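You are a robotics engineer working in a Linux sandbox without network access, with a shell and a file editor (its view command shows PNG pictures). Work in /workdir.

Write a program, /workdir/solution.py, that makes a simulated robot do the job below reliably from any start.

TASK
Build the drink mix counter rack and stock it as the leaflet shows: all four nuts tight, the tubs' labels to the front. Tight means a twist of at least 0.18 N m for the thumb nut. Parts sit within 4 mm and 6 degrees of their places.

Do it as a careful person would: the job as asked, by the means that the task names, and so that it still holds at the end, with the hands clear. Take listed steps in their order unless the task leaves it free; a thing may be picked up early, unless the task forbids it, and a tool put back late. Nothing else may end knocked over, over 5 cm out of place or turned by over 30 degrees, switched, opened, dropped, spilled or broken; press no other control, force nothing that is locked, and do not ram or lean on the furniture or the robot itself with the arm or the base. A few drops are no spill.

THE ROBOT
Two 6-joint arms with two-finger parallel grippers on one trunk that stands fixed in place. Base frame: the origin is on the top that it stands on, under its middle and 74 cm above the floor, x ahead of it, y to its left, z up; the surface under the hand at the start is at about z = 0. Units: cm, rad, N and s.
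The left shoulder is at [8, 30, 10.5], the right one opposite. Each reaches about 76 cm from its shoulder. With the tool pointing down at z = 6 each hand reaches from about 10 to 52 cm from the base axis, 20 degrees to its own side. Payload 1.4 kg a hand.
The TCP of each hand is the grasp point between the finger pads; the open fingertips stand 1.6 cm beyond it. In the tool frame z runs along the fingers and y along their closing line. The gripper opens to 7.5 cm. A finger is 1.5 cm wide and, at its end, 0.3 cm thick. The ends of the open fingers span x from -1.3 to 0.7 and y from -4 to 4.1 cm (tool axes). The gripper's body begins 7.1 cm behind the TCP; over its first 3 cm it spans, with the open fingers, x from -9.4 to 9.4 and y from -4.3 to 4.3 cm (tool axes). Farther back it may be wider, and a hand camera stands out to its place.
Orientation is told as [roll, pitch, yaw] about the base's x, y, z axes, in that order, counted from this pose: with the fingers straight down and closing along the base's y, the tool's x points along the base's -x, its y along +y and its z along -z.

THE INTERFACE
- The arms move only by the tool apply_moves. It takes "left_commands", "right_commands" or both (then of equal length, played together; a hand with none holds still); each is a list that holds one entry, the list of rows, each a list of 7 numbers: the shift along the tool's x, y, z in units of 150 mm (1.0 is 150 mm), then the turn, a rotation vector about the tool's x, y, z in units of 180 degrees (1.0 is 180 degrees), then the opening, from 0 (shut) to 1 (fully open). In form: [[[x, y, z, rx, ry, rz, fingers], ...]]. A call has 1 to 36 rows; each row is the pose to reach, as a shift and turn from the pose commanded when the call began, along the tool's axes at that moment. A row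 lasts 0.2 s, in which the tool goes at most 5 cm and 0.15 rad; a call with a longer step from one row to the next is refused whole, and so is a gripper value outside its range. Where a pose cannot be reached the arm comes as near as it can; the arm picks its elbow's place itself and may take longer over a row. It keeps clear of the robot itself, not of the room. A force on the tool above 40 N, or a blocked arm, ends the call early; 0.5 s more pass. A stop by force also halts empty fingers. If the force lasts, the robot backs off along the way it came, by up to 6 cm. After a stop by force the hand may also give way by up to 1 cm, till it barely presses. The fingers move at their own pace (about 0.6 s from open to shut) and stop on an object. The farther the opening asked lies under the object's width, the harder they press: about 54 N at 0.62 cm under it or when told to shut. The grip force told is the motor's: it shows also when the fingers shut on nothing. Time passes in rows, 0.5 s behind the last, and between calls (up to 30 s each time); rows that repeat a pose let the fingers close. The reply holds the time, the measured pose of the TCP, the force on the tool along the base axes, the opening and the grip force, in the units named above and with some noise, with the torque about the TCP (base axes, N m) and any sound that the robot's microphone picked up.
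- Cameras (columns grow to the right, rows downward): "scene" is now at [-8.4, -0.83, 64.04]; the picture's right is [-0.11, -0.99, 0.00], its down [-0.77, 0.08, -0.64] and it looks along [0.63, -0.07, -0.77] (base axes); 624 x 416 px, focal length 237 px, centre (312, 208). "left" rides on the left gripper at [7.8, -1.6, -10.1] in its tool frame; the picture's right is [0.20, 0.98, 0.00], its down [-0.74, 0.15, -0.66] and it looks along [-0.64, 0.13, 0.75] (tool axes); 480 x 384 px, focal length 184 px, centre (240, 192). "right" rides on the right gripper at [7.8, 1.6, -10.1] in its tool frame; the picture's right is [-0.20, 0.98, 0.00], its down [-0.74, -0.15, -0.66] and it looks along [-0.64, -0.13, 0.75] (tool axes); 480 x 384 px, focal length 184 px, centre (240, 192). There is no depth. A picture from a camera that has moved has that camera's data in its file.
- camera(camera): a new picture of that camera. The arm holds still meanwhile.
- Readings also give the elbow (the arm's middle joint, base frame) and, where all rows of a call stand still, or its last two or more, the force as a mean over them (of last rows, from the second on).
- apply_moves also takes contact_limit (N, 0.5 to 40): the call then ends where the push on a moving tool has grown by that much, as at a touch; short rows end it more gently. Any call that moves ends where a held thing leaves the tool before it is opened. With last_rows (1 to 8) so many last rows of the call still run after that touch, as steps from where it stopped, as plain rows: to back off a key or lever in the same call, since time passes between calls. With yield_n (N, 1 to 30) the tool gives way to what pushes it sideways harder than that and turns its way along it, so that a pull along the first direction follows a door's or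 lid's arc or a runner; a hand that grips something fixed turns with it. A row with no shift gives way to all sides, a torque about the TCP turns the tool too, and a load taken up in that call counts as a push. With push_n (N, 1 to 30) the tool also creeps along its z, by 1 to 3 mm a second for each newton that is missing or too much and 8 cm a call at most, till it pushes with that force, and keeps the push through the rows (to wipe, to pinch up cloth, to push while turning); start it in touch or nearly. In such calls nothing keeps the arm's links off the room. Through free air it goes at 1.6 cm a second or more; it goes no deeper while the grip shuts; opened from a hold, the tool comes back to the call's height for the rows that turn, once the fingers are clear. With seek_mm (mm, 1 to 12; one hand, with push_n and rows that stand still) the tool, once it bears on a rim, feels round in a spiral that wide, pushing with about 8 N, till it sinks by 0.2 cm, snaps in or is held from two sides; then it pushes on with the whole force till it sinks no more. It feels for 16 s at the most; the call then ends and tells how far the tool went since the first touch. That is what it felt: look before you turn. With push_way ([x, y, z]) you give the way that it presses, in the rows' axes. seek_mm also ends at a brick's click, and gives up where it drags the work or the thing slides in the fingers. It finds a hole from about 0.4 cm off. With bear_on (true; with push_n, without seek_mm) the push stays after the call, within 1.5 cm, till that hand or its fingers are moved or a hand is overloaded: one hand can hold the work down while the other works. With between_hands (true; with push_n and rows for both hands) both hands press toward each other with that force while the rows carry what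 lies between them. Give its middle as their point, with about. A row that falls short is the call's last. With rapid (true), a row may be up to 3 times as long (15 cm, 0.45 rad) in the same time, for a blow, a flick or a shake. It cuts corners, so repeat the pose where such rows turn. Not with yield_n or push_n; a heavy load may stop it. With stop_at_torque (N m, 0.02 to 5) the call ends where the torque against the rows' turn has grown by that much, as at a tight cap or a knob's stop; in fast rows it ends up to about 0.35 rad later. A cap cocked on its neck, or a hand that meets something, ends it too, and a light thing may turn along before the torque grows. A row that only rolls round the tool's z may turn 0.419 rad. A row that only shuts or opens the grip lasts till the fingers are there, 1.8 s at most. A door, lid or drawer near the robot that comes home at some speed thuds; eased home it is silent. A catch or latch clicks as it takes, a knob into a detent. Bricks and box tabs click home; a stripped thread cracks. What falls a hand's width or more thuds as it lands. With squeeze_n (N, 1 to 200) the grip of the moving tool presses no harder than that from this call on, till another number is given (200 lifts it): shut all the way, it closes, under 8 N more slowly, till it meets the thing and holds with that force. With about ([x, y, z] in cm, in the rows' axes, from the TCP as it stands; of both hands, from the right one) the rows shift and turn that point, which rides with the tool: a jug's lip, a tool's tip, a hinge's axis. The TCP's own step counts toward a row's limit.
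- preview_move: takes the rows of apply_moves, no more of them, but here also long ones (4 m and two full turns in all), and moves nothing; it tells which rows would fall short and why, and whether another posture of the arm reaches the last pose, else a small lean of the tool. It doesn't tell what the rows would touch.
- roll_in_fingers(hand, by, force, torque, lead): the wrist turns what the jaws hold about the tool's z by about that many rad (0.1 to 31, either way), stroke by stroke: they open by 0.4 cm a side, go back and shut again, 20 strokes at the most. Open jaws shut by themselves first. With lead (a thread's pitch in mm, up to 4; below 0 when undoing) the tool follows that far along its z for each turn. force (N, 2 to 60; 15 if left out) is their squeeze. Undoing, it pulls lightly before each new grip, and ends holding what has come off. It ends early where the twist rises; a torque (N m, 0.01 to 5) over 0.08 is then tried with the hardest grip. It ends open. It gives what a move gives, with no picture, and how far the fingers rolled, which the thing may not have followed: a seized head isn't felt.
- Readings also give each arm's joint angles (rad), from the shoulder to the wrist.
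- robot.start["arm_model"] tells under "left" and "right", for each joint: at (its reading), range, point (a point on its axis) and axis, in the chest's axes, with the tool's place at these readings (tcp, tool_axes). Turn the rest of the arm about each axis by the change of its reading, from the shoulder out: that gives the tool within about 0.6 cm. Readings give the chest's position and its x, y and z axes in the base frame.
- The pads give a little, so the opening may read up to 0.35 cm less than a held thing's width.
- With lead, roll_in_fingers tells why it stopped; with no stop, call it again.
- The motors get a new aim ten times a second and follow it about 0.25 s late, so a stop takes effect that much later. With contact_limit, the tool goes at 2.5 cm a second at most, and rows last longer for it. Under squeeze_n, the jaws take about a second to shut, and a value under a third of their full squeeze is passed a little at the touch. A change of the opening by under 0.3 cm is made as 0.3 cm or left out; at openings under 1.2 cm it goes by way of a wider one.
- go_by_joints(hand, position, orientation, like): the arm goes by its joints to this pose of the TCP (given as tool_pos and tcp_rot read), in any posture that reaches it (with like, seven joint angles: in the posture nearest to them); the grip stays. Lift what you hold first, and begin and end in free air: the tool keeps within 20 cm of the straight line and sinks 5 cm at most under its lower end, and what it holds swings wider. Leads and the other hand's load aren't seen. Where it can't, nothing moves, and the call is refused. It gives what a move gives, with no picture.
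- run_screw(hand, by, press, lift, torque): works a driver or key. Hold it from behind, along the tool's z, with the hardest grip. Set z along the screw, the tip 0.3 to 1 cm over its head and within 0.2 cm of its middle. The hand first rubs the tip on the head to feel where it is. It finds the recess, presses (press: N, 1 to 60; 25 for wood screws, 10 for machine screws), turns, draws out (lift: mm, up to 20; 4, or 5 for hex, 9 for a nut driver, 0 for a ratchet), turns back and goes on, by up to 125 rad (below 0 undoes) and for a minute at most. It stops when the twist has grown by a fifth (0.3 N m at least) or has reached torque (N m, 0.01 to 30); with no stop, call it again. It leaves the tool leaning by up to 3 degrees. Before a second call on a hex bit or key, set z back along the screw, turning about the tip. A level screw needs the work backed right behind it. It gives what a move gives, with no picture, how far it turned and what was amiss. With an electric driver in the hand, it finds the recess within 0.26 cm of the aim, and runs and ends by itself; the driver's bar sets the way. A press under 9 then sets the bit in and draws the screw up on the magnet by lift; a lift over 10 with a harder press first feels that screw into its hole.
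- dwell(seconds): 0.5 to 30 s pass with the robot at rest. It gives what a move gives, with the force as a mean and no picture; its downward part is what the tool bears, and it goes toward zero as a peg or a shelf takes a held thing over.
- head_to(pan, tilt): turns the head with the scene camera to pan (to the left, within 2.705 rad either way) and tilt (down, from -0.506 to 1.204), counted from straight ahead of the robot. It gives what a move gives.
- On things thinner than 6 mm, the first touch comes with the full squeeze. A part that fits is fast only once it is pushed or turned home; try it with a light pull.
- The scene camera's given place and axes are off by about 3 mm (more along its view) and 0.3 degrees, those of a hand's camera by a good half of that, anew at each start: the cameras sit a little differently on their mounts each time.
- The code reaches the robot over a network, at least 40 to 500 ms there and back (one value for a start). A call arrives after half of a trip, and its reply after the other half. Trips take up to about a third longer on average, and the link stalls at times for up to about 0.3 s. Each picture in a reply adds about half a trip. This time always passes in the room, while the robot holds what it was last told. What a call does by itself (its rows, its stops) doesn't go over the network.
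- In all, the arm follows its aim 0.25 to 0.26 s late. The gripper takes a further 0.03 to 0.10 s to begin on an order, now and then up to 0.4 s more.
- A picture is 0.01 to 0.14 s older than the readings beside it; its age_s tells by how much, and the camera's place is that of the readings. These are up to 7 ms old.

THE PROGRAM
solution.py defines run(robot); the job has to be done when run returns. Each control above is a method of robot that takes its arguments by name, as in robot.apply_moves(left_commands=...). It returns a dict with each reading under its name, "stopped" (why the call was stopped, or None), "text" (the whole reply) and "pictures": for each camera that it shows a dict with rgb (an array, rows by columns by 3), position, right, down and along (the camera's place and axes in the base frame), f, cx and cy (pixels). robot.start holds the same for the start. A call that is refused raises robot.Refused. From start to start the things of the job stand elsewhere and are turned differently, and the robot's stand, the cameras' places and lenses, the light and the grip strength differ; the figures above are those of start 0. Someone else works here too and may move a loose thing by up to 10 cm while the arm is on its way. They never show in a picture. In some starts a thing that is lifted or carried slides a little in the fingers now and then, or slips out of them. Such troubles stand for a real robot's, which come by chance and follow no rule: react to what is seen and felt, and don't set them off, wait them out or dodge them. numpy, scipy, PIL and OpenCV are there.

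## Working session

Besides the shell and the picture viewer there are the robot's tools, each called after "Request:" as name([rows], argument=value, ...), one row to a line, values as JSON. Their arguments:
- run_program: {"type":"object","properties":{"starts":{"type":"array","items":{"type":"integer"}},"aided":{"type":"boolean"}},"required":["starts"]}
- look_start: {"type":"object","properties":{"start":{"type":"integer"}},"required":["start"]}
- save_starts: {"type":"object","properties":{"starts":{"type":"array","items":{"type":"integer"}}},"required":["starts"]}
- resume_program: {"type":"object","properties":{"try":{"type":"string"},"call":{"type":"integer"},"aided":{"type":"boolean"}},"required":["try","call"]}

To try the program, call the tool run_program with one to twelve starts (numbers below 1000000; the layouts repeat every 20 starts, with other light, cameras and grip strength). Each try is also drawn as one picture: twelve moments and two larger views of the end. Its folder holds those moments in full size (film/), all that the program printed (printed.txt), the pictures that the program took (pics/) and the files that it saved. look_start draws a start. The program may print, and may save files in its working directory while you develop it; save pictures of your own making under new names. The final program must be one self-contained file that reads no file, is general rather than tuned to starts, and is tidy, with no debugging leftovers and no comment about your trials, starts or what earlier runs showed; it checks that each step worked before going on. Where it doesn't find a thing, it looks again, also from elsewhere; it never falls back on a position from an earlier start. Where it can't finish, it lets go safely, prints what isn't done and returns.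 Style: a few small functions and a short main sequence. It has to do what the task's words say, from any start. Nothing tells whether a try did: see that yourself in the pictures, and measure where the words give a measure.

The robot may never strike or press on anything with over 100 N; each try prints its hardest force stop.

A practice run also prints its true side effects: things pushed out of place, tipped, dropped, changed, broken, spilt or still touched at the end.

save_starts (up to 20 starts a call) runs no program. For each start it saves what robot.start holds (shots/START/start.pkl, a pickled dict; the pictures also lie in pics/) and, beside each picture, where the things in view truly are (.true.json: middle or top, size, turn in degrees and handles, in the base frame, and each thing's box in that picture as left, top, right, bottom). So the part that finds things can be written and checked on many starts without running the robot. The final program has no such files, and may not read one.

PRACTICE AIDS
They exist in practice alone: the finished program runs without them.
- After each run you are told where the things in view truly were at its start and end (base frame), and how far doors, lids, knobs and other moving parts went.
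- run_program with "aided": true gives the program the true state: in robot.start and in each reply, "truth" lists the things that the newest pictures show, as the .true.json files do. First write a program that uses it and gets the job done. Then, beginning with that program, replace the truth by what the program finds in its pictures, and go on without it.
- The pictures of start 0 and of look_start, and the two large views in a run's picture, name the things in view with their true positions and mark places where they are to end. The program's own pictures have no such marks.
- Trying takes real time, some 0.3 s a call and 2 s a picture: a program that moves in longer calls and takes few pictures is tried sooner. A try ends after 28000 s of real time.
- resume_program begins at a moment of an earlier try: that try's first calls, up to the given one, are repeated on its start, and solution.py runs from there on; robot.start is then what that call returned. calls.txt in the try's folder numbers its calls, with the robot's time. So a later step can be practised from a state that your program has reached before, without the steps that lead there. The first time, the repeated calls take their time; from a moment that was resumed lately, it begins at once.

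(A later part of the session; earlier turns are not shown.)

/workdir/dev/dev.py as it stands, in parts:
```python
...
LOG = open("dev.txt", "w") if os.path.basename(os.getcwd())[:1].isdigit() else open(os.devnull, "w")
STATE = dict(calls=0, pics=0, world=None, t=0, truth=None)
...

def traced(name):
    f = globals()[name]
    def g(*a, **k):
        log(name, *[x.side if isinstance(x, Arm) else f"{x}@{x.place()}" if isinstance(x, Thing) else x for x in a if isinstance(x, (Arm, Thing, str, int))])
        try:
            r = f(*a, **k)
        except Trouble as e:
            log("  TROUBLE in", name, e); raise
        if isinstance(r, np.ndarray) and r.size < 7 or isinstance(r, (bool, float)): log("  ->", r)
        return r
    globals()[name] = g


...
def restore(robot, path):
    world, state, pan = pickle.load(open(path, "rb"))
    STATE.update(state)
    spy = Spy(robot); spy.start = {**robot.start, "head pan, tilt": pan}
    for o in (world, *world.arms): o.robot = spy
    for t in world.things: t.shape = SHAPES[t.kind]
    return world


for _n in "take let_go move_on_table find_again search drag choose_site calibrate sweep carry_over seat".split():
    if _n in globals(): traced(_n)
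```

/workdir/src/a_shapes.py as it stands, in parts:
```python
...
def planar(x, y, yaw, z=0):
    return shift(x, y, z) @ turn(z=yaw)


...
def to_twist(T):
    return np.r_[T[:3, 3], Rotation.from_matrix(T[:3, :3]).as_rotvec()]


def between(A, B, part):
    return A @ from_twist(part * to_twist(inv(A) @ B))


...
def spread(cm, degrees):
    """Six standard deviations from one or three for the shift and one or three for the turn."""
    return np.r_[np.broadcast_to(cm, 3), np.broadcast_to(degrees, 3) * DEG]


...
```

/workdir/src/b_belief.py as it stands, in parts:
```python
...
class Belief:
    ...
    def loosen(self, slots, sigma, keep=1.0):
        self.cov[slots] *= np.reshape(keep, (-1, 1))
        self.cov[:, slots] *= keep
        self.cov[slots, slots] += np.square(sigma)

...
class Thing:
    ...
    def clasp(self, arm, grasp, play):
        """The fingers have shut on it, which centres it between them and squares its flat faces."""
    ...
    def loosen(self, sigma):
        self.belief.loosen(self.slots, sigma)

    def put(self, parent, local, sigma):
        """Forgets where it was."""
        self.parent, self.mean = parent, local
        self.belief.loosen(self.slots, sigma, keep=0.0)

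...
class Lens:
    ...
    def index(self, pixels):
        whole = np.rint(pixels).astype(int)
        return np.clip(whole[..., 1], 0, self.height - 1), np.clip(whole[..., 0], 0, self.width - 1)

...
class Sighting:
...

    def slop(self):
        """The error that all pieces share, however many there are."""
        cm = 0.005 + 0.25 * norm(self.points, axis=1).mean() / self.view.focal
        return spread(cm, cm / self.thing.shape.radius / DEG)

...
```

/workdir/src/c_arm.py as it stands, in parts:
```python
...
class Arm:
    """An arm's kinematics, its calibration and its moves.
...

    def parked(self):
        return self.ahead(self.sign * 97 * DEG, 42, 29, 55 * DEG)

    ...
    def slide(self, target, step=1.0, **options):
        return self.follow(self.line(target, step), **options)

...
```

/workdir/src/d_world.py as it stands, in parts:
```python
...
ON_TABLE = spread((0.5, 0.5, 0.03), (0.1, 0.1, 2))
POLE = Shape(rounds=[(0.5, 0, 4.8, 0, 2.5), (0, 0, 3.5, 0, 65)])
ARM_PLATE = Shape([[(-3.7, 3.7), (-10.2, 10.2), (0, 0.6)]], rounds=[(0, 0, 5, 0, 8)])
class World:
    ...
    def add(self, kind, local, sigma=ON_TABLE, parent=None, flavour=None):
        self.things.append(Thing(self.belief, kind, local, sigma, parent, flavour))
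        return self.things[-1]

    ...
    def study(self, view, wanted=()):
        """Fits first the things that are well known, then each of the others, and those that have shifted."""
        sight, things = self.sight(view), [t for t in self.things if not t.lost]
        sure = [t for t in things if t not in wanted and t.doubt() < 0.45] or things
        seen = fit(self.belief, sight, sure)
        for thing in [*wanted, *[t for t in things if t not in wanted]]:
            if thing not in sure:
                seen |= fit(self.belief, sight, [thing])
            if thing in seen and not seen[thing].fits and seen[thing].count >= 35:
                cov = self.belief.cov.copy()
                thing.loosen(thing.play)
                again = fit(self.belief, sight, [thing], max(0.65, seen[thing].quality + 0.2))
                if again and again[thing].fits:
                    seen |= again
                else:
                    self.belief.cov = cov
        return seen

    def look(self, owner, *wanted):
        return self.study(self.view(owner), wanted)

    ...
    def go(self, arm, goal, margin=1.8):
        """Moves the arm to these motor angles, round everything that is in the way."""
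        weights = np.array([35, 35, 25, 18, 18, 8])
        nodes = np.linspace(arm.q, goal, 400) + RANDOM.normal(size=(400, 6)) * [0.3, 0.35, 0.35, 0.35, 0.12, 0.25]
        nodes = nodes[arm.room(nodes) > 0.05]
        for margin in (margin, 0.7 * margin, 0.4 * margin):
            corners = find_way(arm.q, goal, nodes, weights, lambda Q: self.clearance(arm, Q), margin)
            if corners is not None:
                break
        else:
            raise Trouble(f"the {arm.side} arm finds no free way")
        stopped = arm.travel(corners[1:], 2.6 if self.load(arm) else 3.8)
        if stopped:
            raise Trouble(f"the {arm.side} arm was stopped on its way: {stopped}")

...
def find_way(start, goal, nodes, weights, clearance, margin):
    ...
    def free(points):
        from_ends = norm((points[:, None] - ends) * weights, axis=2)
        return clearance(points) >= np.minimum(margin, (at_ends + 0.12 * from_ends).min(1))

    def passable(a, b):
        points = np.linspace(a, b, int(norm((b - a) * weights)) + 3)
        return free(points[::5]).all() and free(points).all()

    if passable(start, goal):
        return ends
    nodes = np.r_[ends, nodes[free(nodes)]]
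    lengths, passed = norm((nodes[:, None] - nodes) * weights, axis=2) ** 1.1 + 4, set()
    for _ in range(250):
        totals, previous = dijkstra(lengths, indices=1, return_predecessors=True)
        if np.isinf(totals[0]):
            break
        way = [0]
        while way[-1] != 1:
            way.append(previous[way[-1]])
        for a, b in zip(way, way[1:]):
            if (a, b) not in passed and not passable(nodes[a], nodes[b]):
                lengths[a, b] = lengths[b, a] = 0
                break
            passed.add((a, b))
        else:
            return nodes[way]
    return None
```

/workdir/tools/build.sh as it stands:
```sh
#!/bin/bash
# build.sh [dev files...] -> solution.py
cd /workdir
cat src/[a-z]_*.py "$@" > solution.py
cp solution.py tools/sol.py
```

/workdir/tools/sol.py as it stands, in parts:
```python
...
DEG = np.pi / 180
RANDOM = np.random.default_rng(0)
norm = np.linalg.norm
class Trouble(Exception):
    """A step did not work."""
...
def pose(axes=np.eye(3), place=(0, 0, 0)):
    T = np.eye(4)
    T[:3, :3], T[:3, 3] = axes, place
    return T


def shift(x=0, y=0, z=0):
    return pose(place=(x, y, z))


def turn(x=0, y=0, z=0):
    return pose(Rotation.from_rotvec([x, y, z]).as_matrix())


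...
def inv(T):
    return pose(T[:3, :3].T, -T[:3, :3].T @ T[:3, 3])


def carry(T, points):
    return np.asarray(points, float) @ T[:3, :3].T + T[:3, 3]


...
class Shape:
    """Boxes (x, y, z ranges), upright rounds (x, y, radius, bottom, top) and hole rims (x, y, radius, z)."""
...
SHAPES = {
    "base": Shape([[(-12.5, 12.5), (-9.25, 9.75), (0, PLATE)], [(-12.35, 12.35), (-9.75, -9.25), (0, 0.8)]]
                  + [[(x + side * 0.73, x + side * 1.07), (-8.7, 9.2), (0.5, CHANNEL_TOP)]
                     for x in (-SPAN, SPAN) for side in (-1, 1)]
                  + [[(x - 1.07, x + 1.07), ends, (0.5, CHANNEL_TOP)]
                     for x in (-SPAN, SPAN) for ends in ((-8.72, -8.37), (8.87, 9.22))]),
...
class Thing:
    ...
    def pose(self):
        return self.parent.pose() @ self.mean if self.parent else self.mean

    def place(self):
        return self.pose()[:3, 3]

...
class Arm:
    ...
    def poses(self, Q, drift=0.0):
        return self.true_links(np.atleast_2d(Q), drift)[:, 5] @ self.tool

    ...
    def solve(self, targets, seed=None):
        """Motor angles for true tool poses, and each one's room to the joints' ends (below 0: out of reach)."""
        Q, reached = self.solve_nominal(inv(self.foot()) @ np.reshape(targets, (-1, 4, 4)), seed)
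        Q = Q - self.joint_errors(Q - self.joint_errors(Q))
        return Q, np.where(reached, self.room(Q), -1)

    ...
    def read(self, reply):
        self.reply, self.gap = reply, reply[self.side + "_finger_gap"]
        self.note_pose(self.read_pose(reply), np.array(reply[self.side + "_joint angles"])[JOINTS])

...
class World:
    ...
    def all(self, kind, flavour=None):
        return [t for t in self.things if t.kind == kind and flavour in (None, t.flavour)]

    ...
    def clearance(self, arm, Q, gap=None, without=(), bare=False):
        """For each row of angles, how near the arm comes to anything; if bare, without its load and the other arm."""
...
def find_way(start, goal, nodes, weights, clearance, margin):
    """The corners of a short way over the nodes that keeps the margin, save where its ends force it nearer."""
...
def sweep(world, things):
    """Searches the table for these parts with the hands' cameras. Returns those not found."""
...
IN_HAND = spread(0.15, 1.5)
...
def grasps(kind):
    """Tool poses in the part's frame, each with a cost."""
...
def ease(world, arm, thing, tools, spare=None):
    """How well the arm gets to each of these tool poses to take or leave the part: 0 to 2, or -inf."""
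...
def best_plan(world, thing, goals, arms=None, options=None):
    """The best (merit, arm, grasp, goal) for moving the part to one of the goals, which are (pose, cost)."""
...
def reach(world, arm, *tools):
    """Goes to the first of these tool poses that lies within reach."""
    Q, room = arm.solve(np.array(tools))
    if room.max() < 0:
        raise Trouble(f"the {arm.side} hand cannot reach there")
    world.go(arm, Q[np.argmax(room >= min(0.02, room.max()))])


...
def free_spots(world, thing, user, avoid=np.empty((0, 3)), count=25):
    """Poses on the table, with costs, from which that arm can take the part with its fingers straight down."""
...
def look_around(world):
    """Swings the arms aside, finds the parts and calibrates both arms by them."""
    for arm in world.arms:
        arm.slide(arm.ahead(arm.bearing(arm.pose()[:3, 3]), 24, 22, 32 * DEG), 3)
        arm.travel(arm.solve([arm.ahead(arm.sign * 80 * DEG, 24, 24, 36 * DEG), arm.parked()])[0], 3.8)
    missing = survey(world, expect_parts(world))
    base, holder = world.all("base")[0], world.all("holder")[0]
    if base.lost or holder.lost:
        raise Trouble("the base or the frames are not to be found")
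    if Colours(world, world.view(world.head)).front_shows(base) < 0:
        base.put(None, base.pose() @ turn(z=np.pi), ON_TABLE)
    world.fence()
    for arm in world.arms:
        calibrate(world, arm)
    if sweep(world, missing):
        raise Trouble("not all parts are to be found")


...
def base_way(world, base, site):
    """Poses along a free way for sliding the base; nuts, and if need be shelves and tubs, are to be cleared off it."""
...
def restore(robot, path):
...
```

```bash
cd /workdir; cat > tools/ld.py <<'EOF'
import sys,pickle,time,glob
exec(open('/workdir/tools/sol.py').read())
def load(path):
    class R: start={};Refused=Exception
    return restore(R,path)
EOF
cat > /tmp/a.py <<'EOF'
exec(open('/workdir/tools/ld.py').read())
w=load('/workdir/runs/009_start100/state_fail.pkl')
a=w.left;n=min(w.all('nut'),key=lambda t:norm(t.place()-[26,9,0]))
print(a.q/DEG,w.clearance(a,a.q[None]),w.left_end,w.right_end)
ways=base_way(w,w.all('base')[0],np.array([19.5,1.5,-1.57]))
sp=free_spots(w,n,a,np.concatenate([carry(T,SHAPES['base'].points) for T in ways]));p=best_plan(w,n,sp);print(p[0],p[1].side,p[3][:3,3])
Q,room=a.solve(n.pose()@p[2]@shift(z=-6));print(Q/DEG,room)
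P=np.linspace(a.q,Q[0],20);print(w.clearance(a,P));print(a.poses(P)[:,:3,3].T)
t=time.time()
for k in range(3):
  nodes = np.linspace(a.q, Q[0], 400) + RANDOM.normal(size=(400, 6)) * [0.3, 0.35, 0.35, 0.35, 0.12, 0.25];nodes=nodes[a.room(nodes)>.05]
  print(len(nodes),(w.clearance(a,nodes)>1.8).sum(),find_way(a.q,Q[0],nodes,np.array([35, 35, 25, 18, 18, 8]),lambda Q:w.clearance(a,Q),1.8),time.time()-t)
EOF
python3 /tmp/a.py
```

```text
[-97.8   -0.94  84.04  40.06  90.12  -4.05] [8.] 41 -55.998313527111634
4.010757980891559 left [24. 26.  0.]
[[ 40.84   9.16 104.85  62.7   90.64  52.34]] [0.44]
[ 8.    8.    8.    8.    4.31  0.25 -3.54 -6.95 -6.84 -5.17 -2.13  0.83  5.23  8.    6.07  1.89  0.59  1.43  3.33  4.94]
[[ 1.2   6.75 12.19 17.42 22.31 26.79 30.77 34.18 36.96 39.08 40.51 41.25 41.31 40.72 39.5  37.73 35.44 32.72 29.65 26.3 ]
 [71.88 71.86 71.07 69.53 67.3  64.43 61.   57.11 52.85 48.31 43.6  38.82 34.08 29.48 25.1  21.02 17.33 14.08 11.31  9.07]
 [27.59 26.15 24.76 23.42 22.12 20.86 19.66 18.5  17.38 16.31 15.29 14.3  13.37 12.47 11.61 10.8  10.03  9.3   8.6   7.95]]
373 186 [[-1.71 -0.02  1.47  0.7   1.57 -0.07]
 [-0.82 -0.13  1.21  0.69  1.61  0.68]
 [-0.09 -0.09  1.41  0.86  1.53  0.71]
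 [ 0.71  0.16  1.83  1.09  1.58  0.91]] 0.30210351943969727
380 177 [[-1.71 -0.02  1.47  0.7   1.57 -0.07]
 [-0.7  -0.3   1.5   0.41  1.6   0.58]
 [ 0.13 -0.14  1.65  0.86  1.62  1.04]
 [ 0.71  0.16  1.83  1.09  1.58  0.91]] 0.7844552993774414
382 192 [[-1.71 -0.02  1.47  0.7   1.57 -0.07]
 [-1.03 -0.18  1.29  0.58  1.44 -0.03]
 [-0.14 -0.21  1.31  0.97  1.51  0.18]
 [ 0.71  0.16  1.83  1.09  1.58  0.91]] 1.4578557014465332
```

```bash
cd /workdir; cat > /tmp/a.py <<'EOF'
exec(open('/workdir/tools/ld.py').read())
w=load('/workdir/runs/009_start100/state_fail.pkl')
a=w.left;n=min(w.all('nut'),key=lambda t:norm(t.place()-[26,9,0]))
G=np.array([g for g,c in grasps('nut')]);E=ease(w,a,n,n.pose()@G)
Q,room=a.solve(n.pose()@G@shift(z=-6));C=w.clearance(a,Q)
for k in np.where(E>-9)[0][::3]:
  t=time.time()
  nodes = np.linspace(a.q, Q[k], 400) + RANDOM.normal(size=(400, 6)) * [0.3, 0.35, 0.35, 0.35, 0.12, 0.25];nodes=nodes[a.room(nodes)>.05]
  r=find_way(a.q,Q[k],nodes,np.array([35, 35, 25, 18, 18, 8]),lambda Q:w.clearance(a,Q),1.8)
  print(k,Q[k]/DEG,'%.2f %.2f %.2f'%(E[k],room[k],C[k]),None if r is None else len(r),'%.1f'%(time.time()-t))
EOF
python3 /tmp/a.py
```

```text
0 [ 42.22  10.99 102.66  63.05  90.62  38.72] 1.47 0.44 4.94 4 0.3
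3 [ 70.69 -11.96 132.33  40.8  127.72  61.95] 1.32 0.58 4.49 4 0.3
6 [ 63.77  -2.7  119.74  53.15 119.82  73.58] 1.33 0.61 4.61 5 0.3
9 [ 51.69   2.9  111.07  60.48 105.4   77.9 ] 1.38 0.48 4.81 3 0.5
12 [ 39.34   4.63 110.01  62.12  90.66  80.84] 1.47 0.45 4.94 3 0.6
15 [ 69.87  16.87 102.22  76.65 126.22 117.52] 0.66 0.01 4.49 None 0.7
20 [ 40.12  -0.18 115.05  61.93  90.65 111.62] 0.91 0.11 4.94 None 0.7
57 [  44.61    6.32  107.36   67.17   76.1  -109.42] 1.10 0.15 4.27 5 0.6
68 [ 54.87   9.89 103.93  62.84  90.46 -53.62] 1.47 0.44 4.94 4 0.5
72 [ 53.37  11.58 101.91  63.18  90.48 -40.13] 1.47 0.43 4.94 None 0.7
76 [ 51.62  12.81 100.39  63.46  90.5  -26.88] 1.47 0.43 4.94 4 0.6
79 [ 31.84 -24.84 142.79  27.74  64.43 -39.12] 1.32 0.56 2.64 None 0.8
82 [ 43.55 -20.13 135.64  32.54  82.31 -17.73] 1.33 0.69 4.60 4 0.3
85 [ 48.28  -3.67 118.22  47.3   91.33  -0.27] 1.38 0.71 4.81 3 0.4
88 [45.75 13.32 99.78 63.58 90.57 12.25] 1.47 0.43 4.94 4 0.6
91 [ 59.63 -29.19 145.76  24.32 108.9   20.23] 1.32 0.51 4.49 4 0.3
94 [ 59.1  -15.07 131.35  38.03 110.77  36.6 ] 1.33 0.76 4.61 4 0.5
```

```bash
cd /workdir; python3 - <<'EOF'
p='/workdir/src/d_world.py';s=open(p).read()
a=s.index("    nodes = np.r_[ends, nodes[free(nodes)]]")
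s=s[:a]+'''    nodes = np.r_[ends, nodes[free(nodes)]]
    lengths, passed = norm((nodes[:, None] - nodes) * weights, axis=2), set()
    tolls = 2 + np.maximum(0, 3 * margin - clearance(nodes))
    for _ in range(500):
        totals, previous = dijkstra(lengths + tolls, indices=1, return_predecessors=True)
        if np.isinf(totals[0]):
            break
        way = [0]
        while way[-1] != 1:
            way.append(previous[way[-1]])
        for a, b in zip(way, way[1:]):
            if (a, b) not in passed and not passable(nodes[a], nodes[b]):
                lengths[a, b] = lengths[b, a] = np.inf
                tolls[[a, b]] += 2
                break
            passed.add((a, b))
        else:
            return nodes[way]
    return None
'''
s=s.replace('''        weights = np.array([35, 35, 25, 18, 18, 8])
        nodes = np.linspace(arm.q, goal, 400) + RANDOM.normal(size=(400, 6)) * [0.3, 0.35, 0.35, 0.35, 0.12, 0.25]
        nodes = nodes[arm.room(nodes) > 0.05]
        for margin in (margin, 0.7 * margin, 0.4 * margin):
            corners = find_way(arm.q, goal, nodes, weights, lambda Q: self.clearance(arm, Q), margin)
''','''        for margin in np.array([1, 0.8, 0.6, 0.4]) * margin:
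            scatter = RANDOM.normal((0, -0.1, 0, -0.05, 0, 0), (0.3, 0.3, 0.3, 0.3, 0.12, 0.25), (400, 6))
            nodes = np.linspace(arm.q, goal, 400) + scatter * RANDOM.uniform(0.3, 1.4, (400, 1))
            nodes = np.concatenate([nodes, *[arm.raised(q) for q in (arm.q, goal)]])
            corners = find_way(arm.q, goal, nodes[arm.room(nodes) > 0.02], JOINT_LEVERS,
                               lambda Q: self.clearance(arm, Q), margin)
''')
s=s.replace("POLE = Shape(","JOINT_LEVERS = np.array([35, 35, 25, 18, 18, 8])\nPOLE = Shape(")
s=s.replace('''            if thing in seen and not seen[thing].fits and seen[thing].count >= 35:''','''            if thing in seen and not seen[thing].fits and (thing in wanted or seen[thing].plain()):''')
open(p,'w').write(s)
p='/workdir/src/b_belief.py';s=open(p).read()
s=s.replace('''    def slop(self):''','''    def plain(self):
        """Whether enough of the part shows, and near enough, to tell where it has gone."""
        return self.count > 0.3 * len(self.thing.shape.middles) and norm(self.points, axis=1).mean() < 45

    def slop(self):''')
open(p,'w').write(s)
p='/workdir/src/c_arm.py';s=open(p).read()
s=s.replace('''    def parked(self):''','''    def raised(self, q):
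        """Some motor angles that lift the hand from these, tipping it forward as the wrist needs."""
        T = self.poses(q)[0]
        bearing = turn(z=self.bearing(T[:3, 3]))
        Q, room = self.solve([shift(*T[:3, 3]) @ shift(z=up) @ bearing @ turn(y=-tip * up) @ inv(bearing) @ pose(T[:3, :3])
                              for up in (3, 6, 10, 15) for tip in (0, 0.02, 0.045)], q)
        return Q[room > 0]

    def parked(self):''')
open(p,'w').write(s)
p='/workdir/src/f_handle.py';s=open(p).read()
s=s.replace('''    """Goes to the first of these tool poses that lies within reach."""
    Q, room = arm.solve(np.array(tools))
    if room.max() < 0:
        raise Trouble(f"the {arm.side} hand cannot reach there")
    world.go(arm, Q[np.argmax(room >= min(0.02, room.max()))])''','''    """Goes to the first of these tool poses that is free and within reach."""
    Q, room = arm.solve(np.array(tools))
    if room.max() < 0:
        raise Trouble(f"the {arm.side} hand cannot reach there")
    world.go(arm, Q[np.argmax(np.minimum(room, 0.02) * 200 + np.minimum(world.clearance(arm, Q), 0.5))])''')
open(p,'w').write(s)
p='/workdir/src/g_steps.py';s=open(p).read()
s=s.replace('''    if sweep(world, missing):''','''    if missing and sweep(world, missing):''')
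open(p,'w').write(s)
EOF
tools/build.sh dev/dev.py dev/x2.py; sed -i 's/^  nodes = .*/  nodes=np.linspace(a.q,Q[k],400)+RANDOM.normal((0, -0.1, 0, -0.05, 0, 0), (0.3, 0.3, 0.3, 0.3, 0.12, 0.25), (400, 6))*RANDOM.uniform(0.3, 1.4, (400, 1));nodes=np.r_[nodes,a.raised(a.q),a.raised(Q[k])];nodes=nodes[a.room(nodes)>.02]/' /tmp/a.py; python3 /tmp/a.py | awk '{printf "%s %s | ", $(NF-1), $NF}'; python3 -c "
exec(open('/workdir/tools/sol.py').read())
print({k:(len(s.middles),len(s.points)) for k,s in SHAPES.items()})"
```

```text
3 1.0 | 3 1.1 | 3 0.8 | 3 0.5 | 3 0.6 | 3 1.1 | 3 0.6 | 3 0.9 | 3 0.9 | 3 0.6 | 3 0.9 | 3 0.9 | 3 0.7 | 3 0.7 | 3 0.8 | 3 0.7 | 3 0.6 | {'base': (398, 588), 'frame': (314, 114), 'shelf': (256, 153), 'sign': (168, 134), 'nut': (84, 18), 'tub': (96, 26), 'holder': (376, 504)}
```

Request:
run_program(starts=[100], aided=true)

```text
start 100: the program ran to its end; ended at 297 s after 131 calls; force stops 0; side effects: none; picture: runs/010_start100/film.png
truly, at the start (base frame, cm): counter rack base middle [30.5, -19.2, 1.3], turned -87.0 degrees; side frame middle [42.7, 11.4, 10.7], turned -98.0 degrees; side frame middle [42.0, 6.2, 10.7], turned -98.0 degrees; header sign middle [43.4, 16.5, 4.6], turned -8.0 degrees; small shelf middle [33.6, -38.0, 0.9], turned 0.0 degrees; orange drink mix tub middle [45.5, -4.6, 3.1], turned -54.0 degrees; orange drink mix tub middle [49.0, -29.0, 3.1], turned -50.0 degrees; orange drink mix tub middle [50.5, -36.5, 3.1], turned -105.0 degrees; small shelf middle [31.1, -46.7, 0.9], turned 4.0 degrees; lemon drink mix tub middle [48.9, -13.2, 3.1], turned -133.0 degrees; lemon drink mix tub middle [49.7, -20.4, 3.1], turned -77.0 degrees; lemon drink mix tub middle [49.5, -49.1, 3.1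], turned 76.0 degrees; thumb nut middle [17.5, 16.0, 0.8], turned -64.0 degrees; thumb nut middle [26.5, 8.9, 0.8], turned -77.0 degrees; thumb nut middle [18.0, 2.3, 0.8], turned -60.0 degrees; thumb nut middle [28.7, -2.2, 0.8], turned -77.0 degrees
truly, at the end (base frame, cm): counter rack base middle [27.2, -13.5, 1.3], turned -78.0 degrees; side frame middle [44.4, 18.2, 10.7], turned -137.0 degrees; side frame middle [40.7, 14.6, 10.7], turned -137.0 degrees; header sign middle [48.2, 21.7, 4.6], turned -47.0 degrees; small shelf middle [33.6, -38.0, 0.9], turned 0.0 degrees; orange drink mix tub middle [45.5, -4.6, 3.1], turned -54.0 degrees; orange drink mix tub middle [49.0, -29.0, 3.1], turned -50.0 degrees; orange drink mix tub middle [50.5, -36.5, 3.1], turned -105.0 degrees; small shelf middle [31.1, -46.7, 0.9], turned 4.0 degrees; lemon drink mix tub middle [48.9, -13.2, 3.1], turned -133.0 degrees; lemon drink mix tub middle [49.7, -20.4, 3.1], turned -77.0 degrees; lemon drink mix tub middle [49.5, -49.1, 3.1], turned 76.0 degrees; thumb nut middle [13.9, -44.0, 0.8], turned -60.0 degrees; thumb nut middle [8.0, -48.0, 0.8], turned -77.0 degrees; frame holder middle [44.4, 18.2, 1.3], turned -137.0 degrees; lane divider middle [29.4, -70.5, 3.3], turned -90.0 degrees
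checkpoint look 39 118.6
Traceback (most recent call last):
  File "solution.py", line 1710, in run
    set_base(w); checkpoint(w, 'base')
    ~~~~~~~~^^^
  File "solution.py", line 1578, in set_base
    drag(world, base, way)
    ~~~~^^^^^^^^^^^^^^^^^^
  File "solution.py", line 1679, in g
    r = f(*a, **k)
  File "solution.py", line 1566, in drag
    raise Trouble(f"the base did not slide freely: {stopped}")
<run_path>.Trouble: the base did not slide freely: stopped in row 26 (right hand): the held thing left the tool; the commanded pose is now the measured one
checkpoint fail 131 296.2
```

```bash
cd /workdir; cut -c1-250 runs/010_start100/dev.txt | sed -n '/CHECKPOINT look/,$p' | grep -v -e '-> True' | tail -32; tail -12 runs/010_start100/calls.txt | cut -c1-200
```

```text
[77 184s] take left nut@[26.28  9.06  0.  ]
[81 200s]   o27 left d0.06,0.10 fit 351/366 nut:53:0.91 nut[-0.23  0.15 -0.05] y77 t0.0/0 base[-0.13  0.07  0.01] y0 t0.2/0
[83 203s]   o28 left d0.03,0.04 fit 224/237 nut:53:0.98 nut[-0.23  0.15 -0.05] y77 t0.0/0 base[-0.13  0.07  0.01] y0 t0.2/0
[86 208s] carry_over left nut@[26.28  9.02  0.  ]
[88 209s]   o29 left d0.06,0.14 fit 157/179 nut:29:0.86 nut[-0.17  0.09 -0.01] y83 t0.8/0 base[-0.13  0.07  0.01] y0 t0.2/0
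[90 213s]   o30 left d0.00,0.00 fit 29/218 holder:120:0.29 sign:59:0.22 nut:29:0.86 nut[-0.28  0.24  0.01] y83 t0.2/1 base[-0.13  0.07  0.01] y0 t0.2/0
[92 216s] let_go left nut@[24.   26.07  0.02]
[95 220s]   o31 left d0.01,0.02 fit 236/257 nut:53:0.98 nut[-0.23  0.11 -0.05] y83 t0.0/0 base[-0.13  0.07  0.01] y0 t0.2/0
[95 220s] move_on_table nut@[17.27 16.06  0.02]
[95 220s] take left nut@[17.27 16.06  0.02]
[98 225s]   o32 left d0.04,0.07 fit 269/269 nut:53:0.92 nut[-0.23  0.04 -0.02] y64 t0.0/0 base[-0.14  0.07  0.01] y0 t0.2/0
[100 227s]   o33 left d0.03,0.10 fit 182/182 nut:52:0.98 nut[-0.23  0.04 -0.02] y64 t0.0/0 base[-0.14  0.07  0.01] y0 t0.2/0
[105 234s] carry_over left nut@[17.27 16.04  0.03]
[107 236s]   o34 left d0.03,0.19 fit 160/160 nut:30:1.00 nut[-0.27  0.15  0.05] y64 t0.2/0 base[-0.13  0.07  0.01] y0 t0.2/0
[109 239s]   o35 left d0.00,0.00 fit 30/180 holder:51:0.14 nut:53:0.92 nut:30:0.87 nut[-0.26  0.34  0.01] y64 t0.6/1 base[-0.13  0.07  0.01] y0 t0.2/0
[111 243s]   CALL apply_moves {'contact_limit': 6.0} stopped in row 4 (left hand): the force on the tool changed by as much as was asked; the commanded pose now lies on the row's line, as far along as the tool got [-0.7, -1.0, -0.5] [0.04, 0.05, -0.0
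[111 243s] let_go left nut@[34.17 32.93  2.25]
[114 246s]   o36 left d0.04,0.19 fit 53/277 holder:59:0.15 nut:53:0.96 nut:53:0.91 nut[-0.24  0.31  0.04] y63 t0.0/0 base[-0.12  0.14  0.01] y0 t0.2/0
[114 246s] drag base@[ 30.38 -19.06   0.01]
[114 246s] take right base@[ 30.38 -19.06   0.01]
[118 260s]   o37 right d0.01,0.04 fit 606/811 holder:95:0.04 frame:51:0.24 base:241:0.67 base[-0.12  0.14  0.01] y0 t0.2/0 base[-0.12  0.14  0.01] y0 t0.2/0
[120 263s]   o38 right d0.01,0.07 fit 440/546 holder:68:0.06 base:203:0.66 base[-0.12  0.14  0.01] y0 t0.2/0 base[-0.12  0.14  0.01] y0 t0.2/0
[125 276s]   CALL apply_moves {} stopped in row 26 (right hand): the held thing left the tool; the commanded pose is now the measured one [-0.3, 1.4, 1.0] [-0.03, -0.01, -0.02] 0.0 {}
[125 276s] let_go right base@[19.56  1.04  0.03]
[128 279s]   o39 right d0.05,0.08 fit 273/497 holder:51:0.18 base:161:0.02 base[-7.65 14.56 -0.  ] y-11 t0.0/0 base[-7.65 14.56 -0.  ] y-11 t0.0/0
[128 279s] search base@[19.55  1.06  0.  ] 13
[128 279s]   -> False
[128 279s] find_again base@[19.55  1.06  0.  ]
[131 296s]   o40 left d0.01,0.15 fit 530/1003 holder:213:0.16 frame:103:0.24 sign:114:0.33 
[131 296s] search base@[19.55  1.06  0.  ] 16
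[131 296s]   TROUBLE in drag the base did not slide freely: stopped in row 26 (right hand): the held thing left the tool; the commanded pose is now the measured one
[131 296s] CHECKPOINT fail
120 263.1 s camera
121 264.4 s apply_moves
122 265.4 s apply_moves
123 267.8 s apply_moves
124 269.0 s apply_moves
125 275.6 s apply_moves
126 276.8 s apply_moves
127 278.8 s apply_moves
128 279.0 s camera
129 288.5 s apply_moves
130 296.2 s apply_moves
131 296.5 s camera
```

View /workdir/runs/010_start100/film.png

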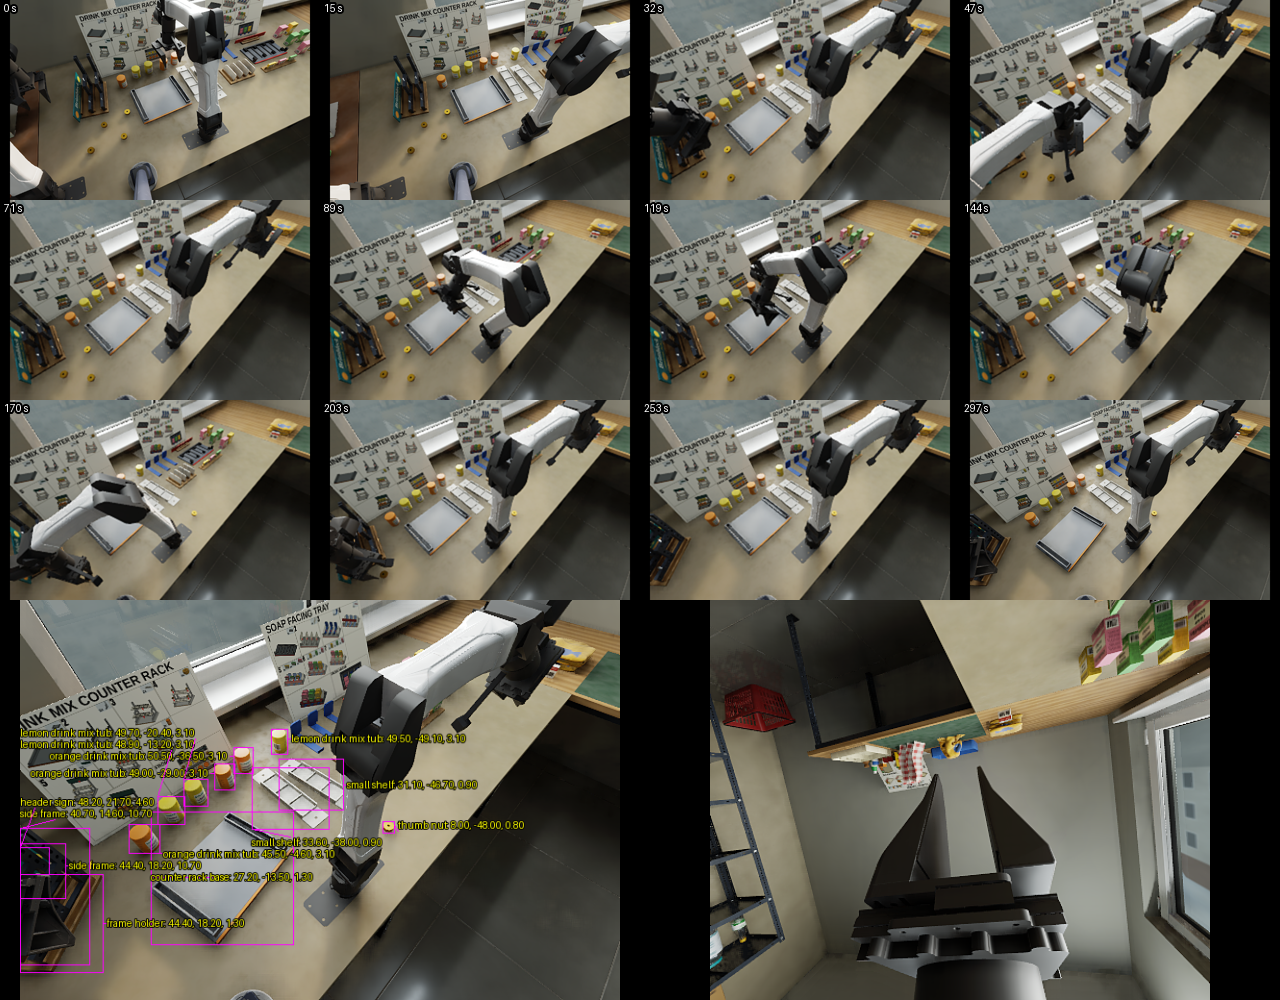

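```bash
cd /workdir; python3 - <<'EOF'
p='/workdir/dev/dev.py';s=open(p).read()
s=s.replace('''def traced(name):''','''MOVES = open("moves.txt", "w") if LOG.name == "dev.txt" else LOG
_send = Arm.send
def send(self, aims, **options):
    want = self.poses(aims[-1])[0]
    r = _send(self, aims, **options)
    T, k = self.pose(), self.side
    print(f"[{STATE['calls']} {STATE['t']:.0f}s] {k[0]} n{len(aims)} at{T[:3, 3]} cmd-meas{want[:3, 3] - T[:3, 3]} dq{np.round((aims[-1] - self.q) / DEG, 1)} F{self.reply[k + '_ft_force']} T{self.reply[k + '_torque']} gap{self.gap} {self.reply[k + '_grip_force']}",
          *options.values(), "STOP" if r else "", file=MOVES, flush=True)
    return r
Arm.send = send


def traced(name):''')
s=s.replace('''    for t in world.things: t.shape = SHAPES[t.kind]
''','''    for t in world.things: t.shape = SHAPES[t.kind]
    if "t" in robot.start and "left_tool_pos" in robot.start:
        for a in world.arms:
            lead = a.lead; a.read(robot.start); a.lead = lead
''')
open(p,'w').write(s)
EOF
cat > dev/x3.py <<'EOF'
def run(robot):
    w = restore(robot, '/workdir/runs/010_start100/state_fail.pkl')
    base = w.all('base')[0]; base.missing = False; base.put(None, planar(30.38, -19.06, -87 * DEG), ON_TABLE)
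    a = w.right; a.opening = 0; a.lead *= 0
    w.look(a, base)
    g = inv(base.pose()) @ a.pose(); print('grasp', g, a.gap)
    base.clasp(a, g, IN_HAND)
    B0 = base.pose(); B1 = planar(19.5, 1.5, -np.pi / 2)
    for k in range(1, 9):
        r = a.slide(between(B0, B1, k / 8) @ g, 1.0)
        base.loosen(spread(.5, 3)); w.look(a, base)
        print(k, to_twist(base.mean @ g) / ([1] * 3 + [DEG] * 3), a.gap, r)
        if r: break
EOF
tools/build.sh dev/dev.py dev/x3.py
```

```text
(no output)
```

Request:
resume_program(try="010_start100", call=124, aided=true)

```text
start 100: the program ran to its end; ended at 286 s after 13 calls; force stops 0; side effects: cr base is still touched; picture: runs/011_start100/film.png
truly, at the start (base frame, cm): counter rack base middle [30.5, -19.2, 1.3], turned -87.0 degrees; side frame middle [42.7, 11.4, 10.7], turned -98.0 degrees; side frame middle [42.0, 6.2, 10.7], turned -98.0 degrees; header sign middle [43.4, 16.5, 4.6], turned -8.0 degrees; small shelf middle [33.6, -38.0, 0.9], turned 0.0 degrees; orange drink mix tub middle [45.5, -4.6, 3.1], turned -54.0 degrees; orange drink mix tub middle [49.0, -29.0, 3.1], turned -50.0 degrees; orange drink mix tub middle [50.5, -36.5, 3.1], turned -105.0 degrees; small shelf middle [31.1, -46.7, 0.9], turned 4.0 degrees; lemon drink mix tub middle [48.9, -13.2, 3.1], turned -133.0 degrees; lemon drink mix tub middle [49.7, -20.4, 3.1], turned -77.0 degrees; lemon drink mix tub middle [49.5, -49.1, 3.1], turned 76.0 degrees; thumb nut middle [17.5, 16.0, 0.8], turned -64.0 degrees; thumb nut middle [26.5, 8.9, 0.8], turned -77.0 degrees; thumb nut middle [18.0, 2.3, 0.8], turned -60.0 degrees; thumb nut middle [28.7, -2.2, 0.8], turned -77.0 degrees
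truly, at the end (base frame, cm): counter rack base middle [25.0, -6.1, 1.3], turned -87.0 degrees; side frame middle [44.4, 18.2, 10.7], turned -137.0 degrees; side frame middle [40.7, 14.6, 10.7], turned -137.0 degrees; header sign middle [48.2, 21.7, 4.6], turned -47.0 degrees; small shelf middle [33.6, -38.0, 0.9], turned 0.0 degrees; orange drink mix tub middle [45.5, -4.6, 3.1], turned -54.0 degrees; orange drink mix tub middle [49.0, -29.0, 3.1], turned -50.0 degrees; orange drink mix tub middle [50.5, -36.5, 3.1], turned -105.0 degrees; small shelf middle [31.1, -46.7, 0.9], turned 4.0 degrees; lemon drink mix tub middle [48.9, -13.2, 3.1], turned -133.0 degrees; lemon drink mix tub middle [49.7, -20.4, 3.1], turned -77.0 degrees; lemon drink mix tub middle [49.5, -49.1, 3.1], turned 76.0 degrees; thumb nut middle [13.9, -44.0, 0.8], turned -60.0 degrees; thumb nut middle [8.0, -48.0, 0.8], turned -77.0 degrees; frame holder middle [44.4, 18.2, 1.3], turned -137.0 degrees; green spray bottle middle [28.9, 48.2, 5.9], turned -90.0 degrees
grasp [[  0.    -1.     0.   -10.66]
 [ -1.    -0.    -0.    -0.09]
 [  0.    -0.    -1.     2.9 ]
 [  0.     0.     0.     1.  ]] 2.07
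1 [-0.03 -0.04 -0.17 -3.46  1.   -0.6 ] 2.12 None
2 [ -0.22  -0.14  -0.14 -10.14   5.08  -0.44] 2.29 None
3 [ -0.26  -0.13  -0.06 -11.29   4.65  -1.21] 2.3 None
4 [ -0.3   -0.09   0.09 -10.74   5.38  -1.57] 2.25 None
5 [ -0.32  -0.05   0.18 -10.2    6.52  -1.8 ] 2.21 None
6 [-0.3  -0.04  0.55 -5.66  6.   -0.55] 2.12 stopped in row 6 (right hand): the arm was blocked; the commanded pose is now the measured one
```

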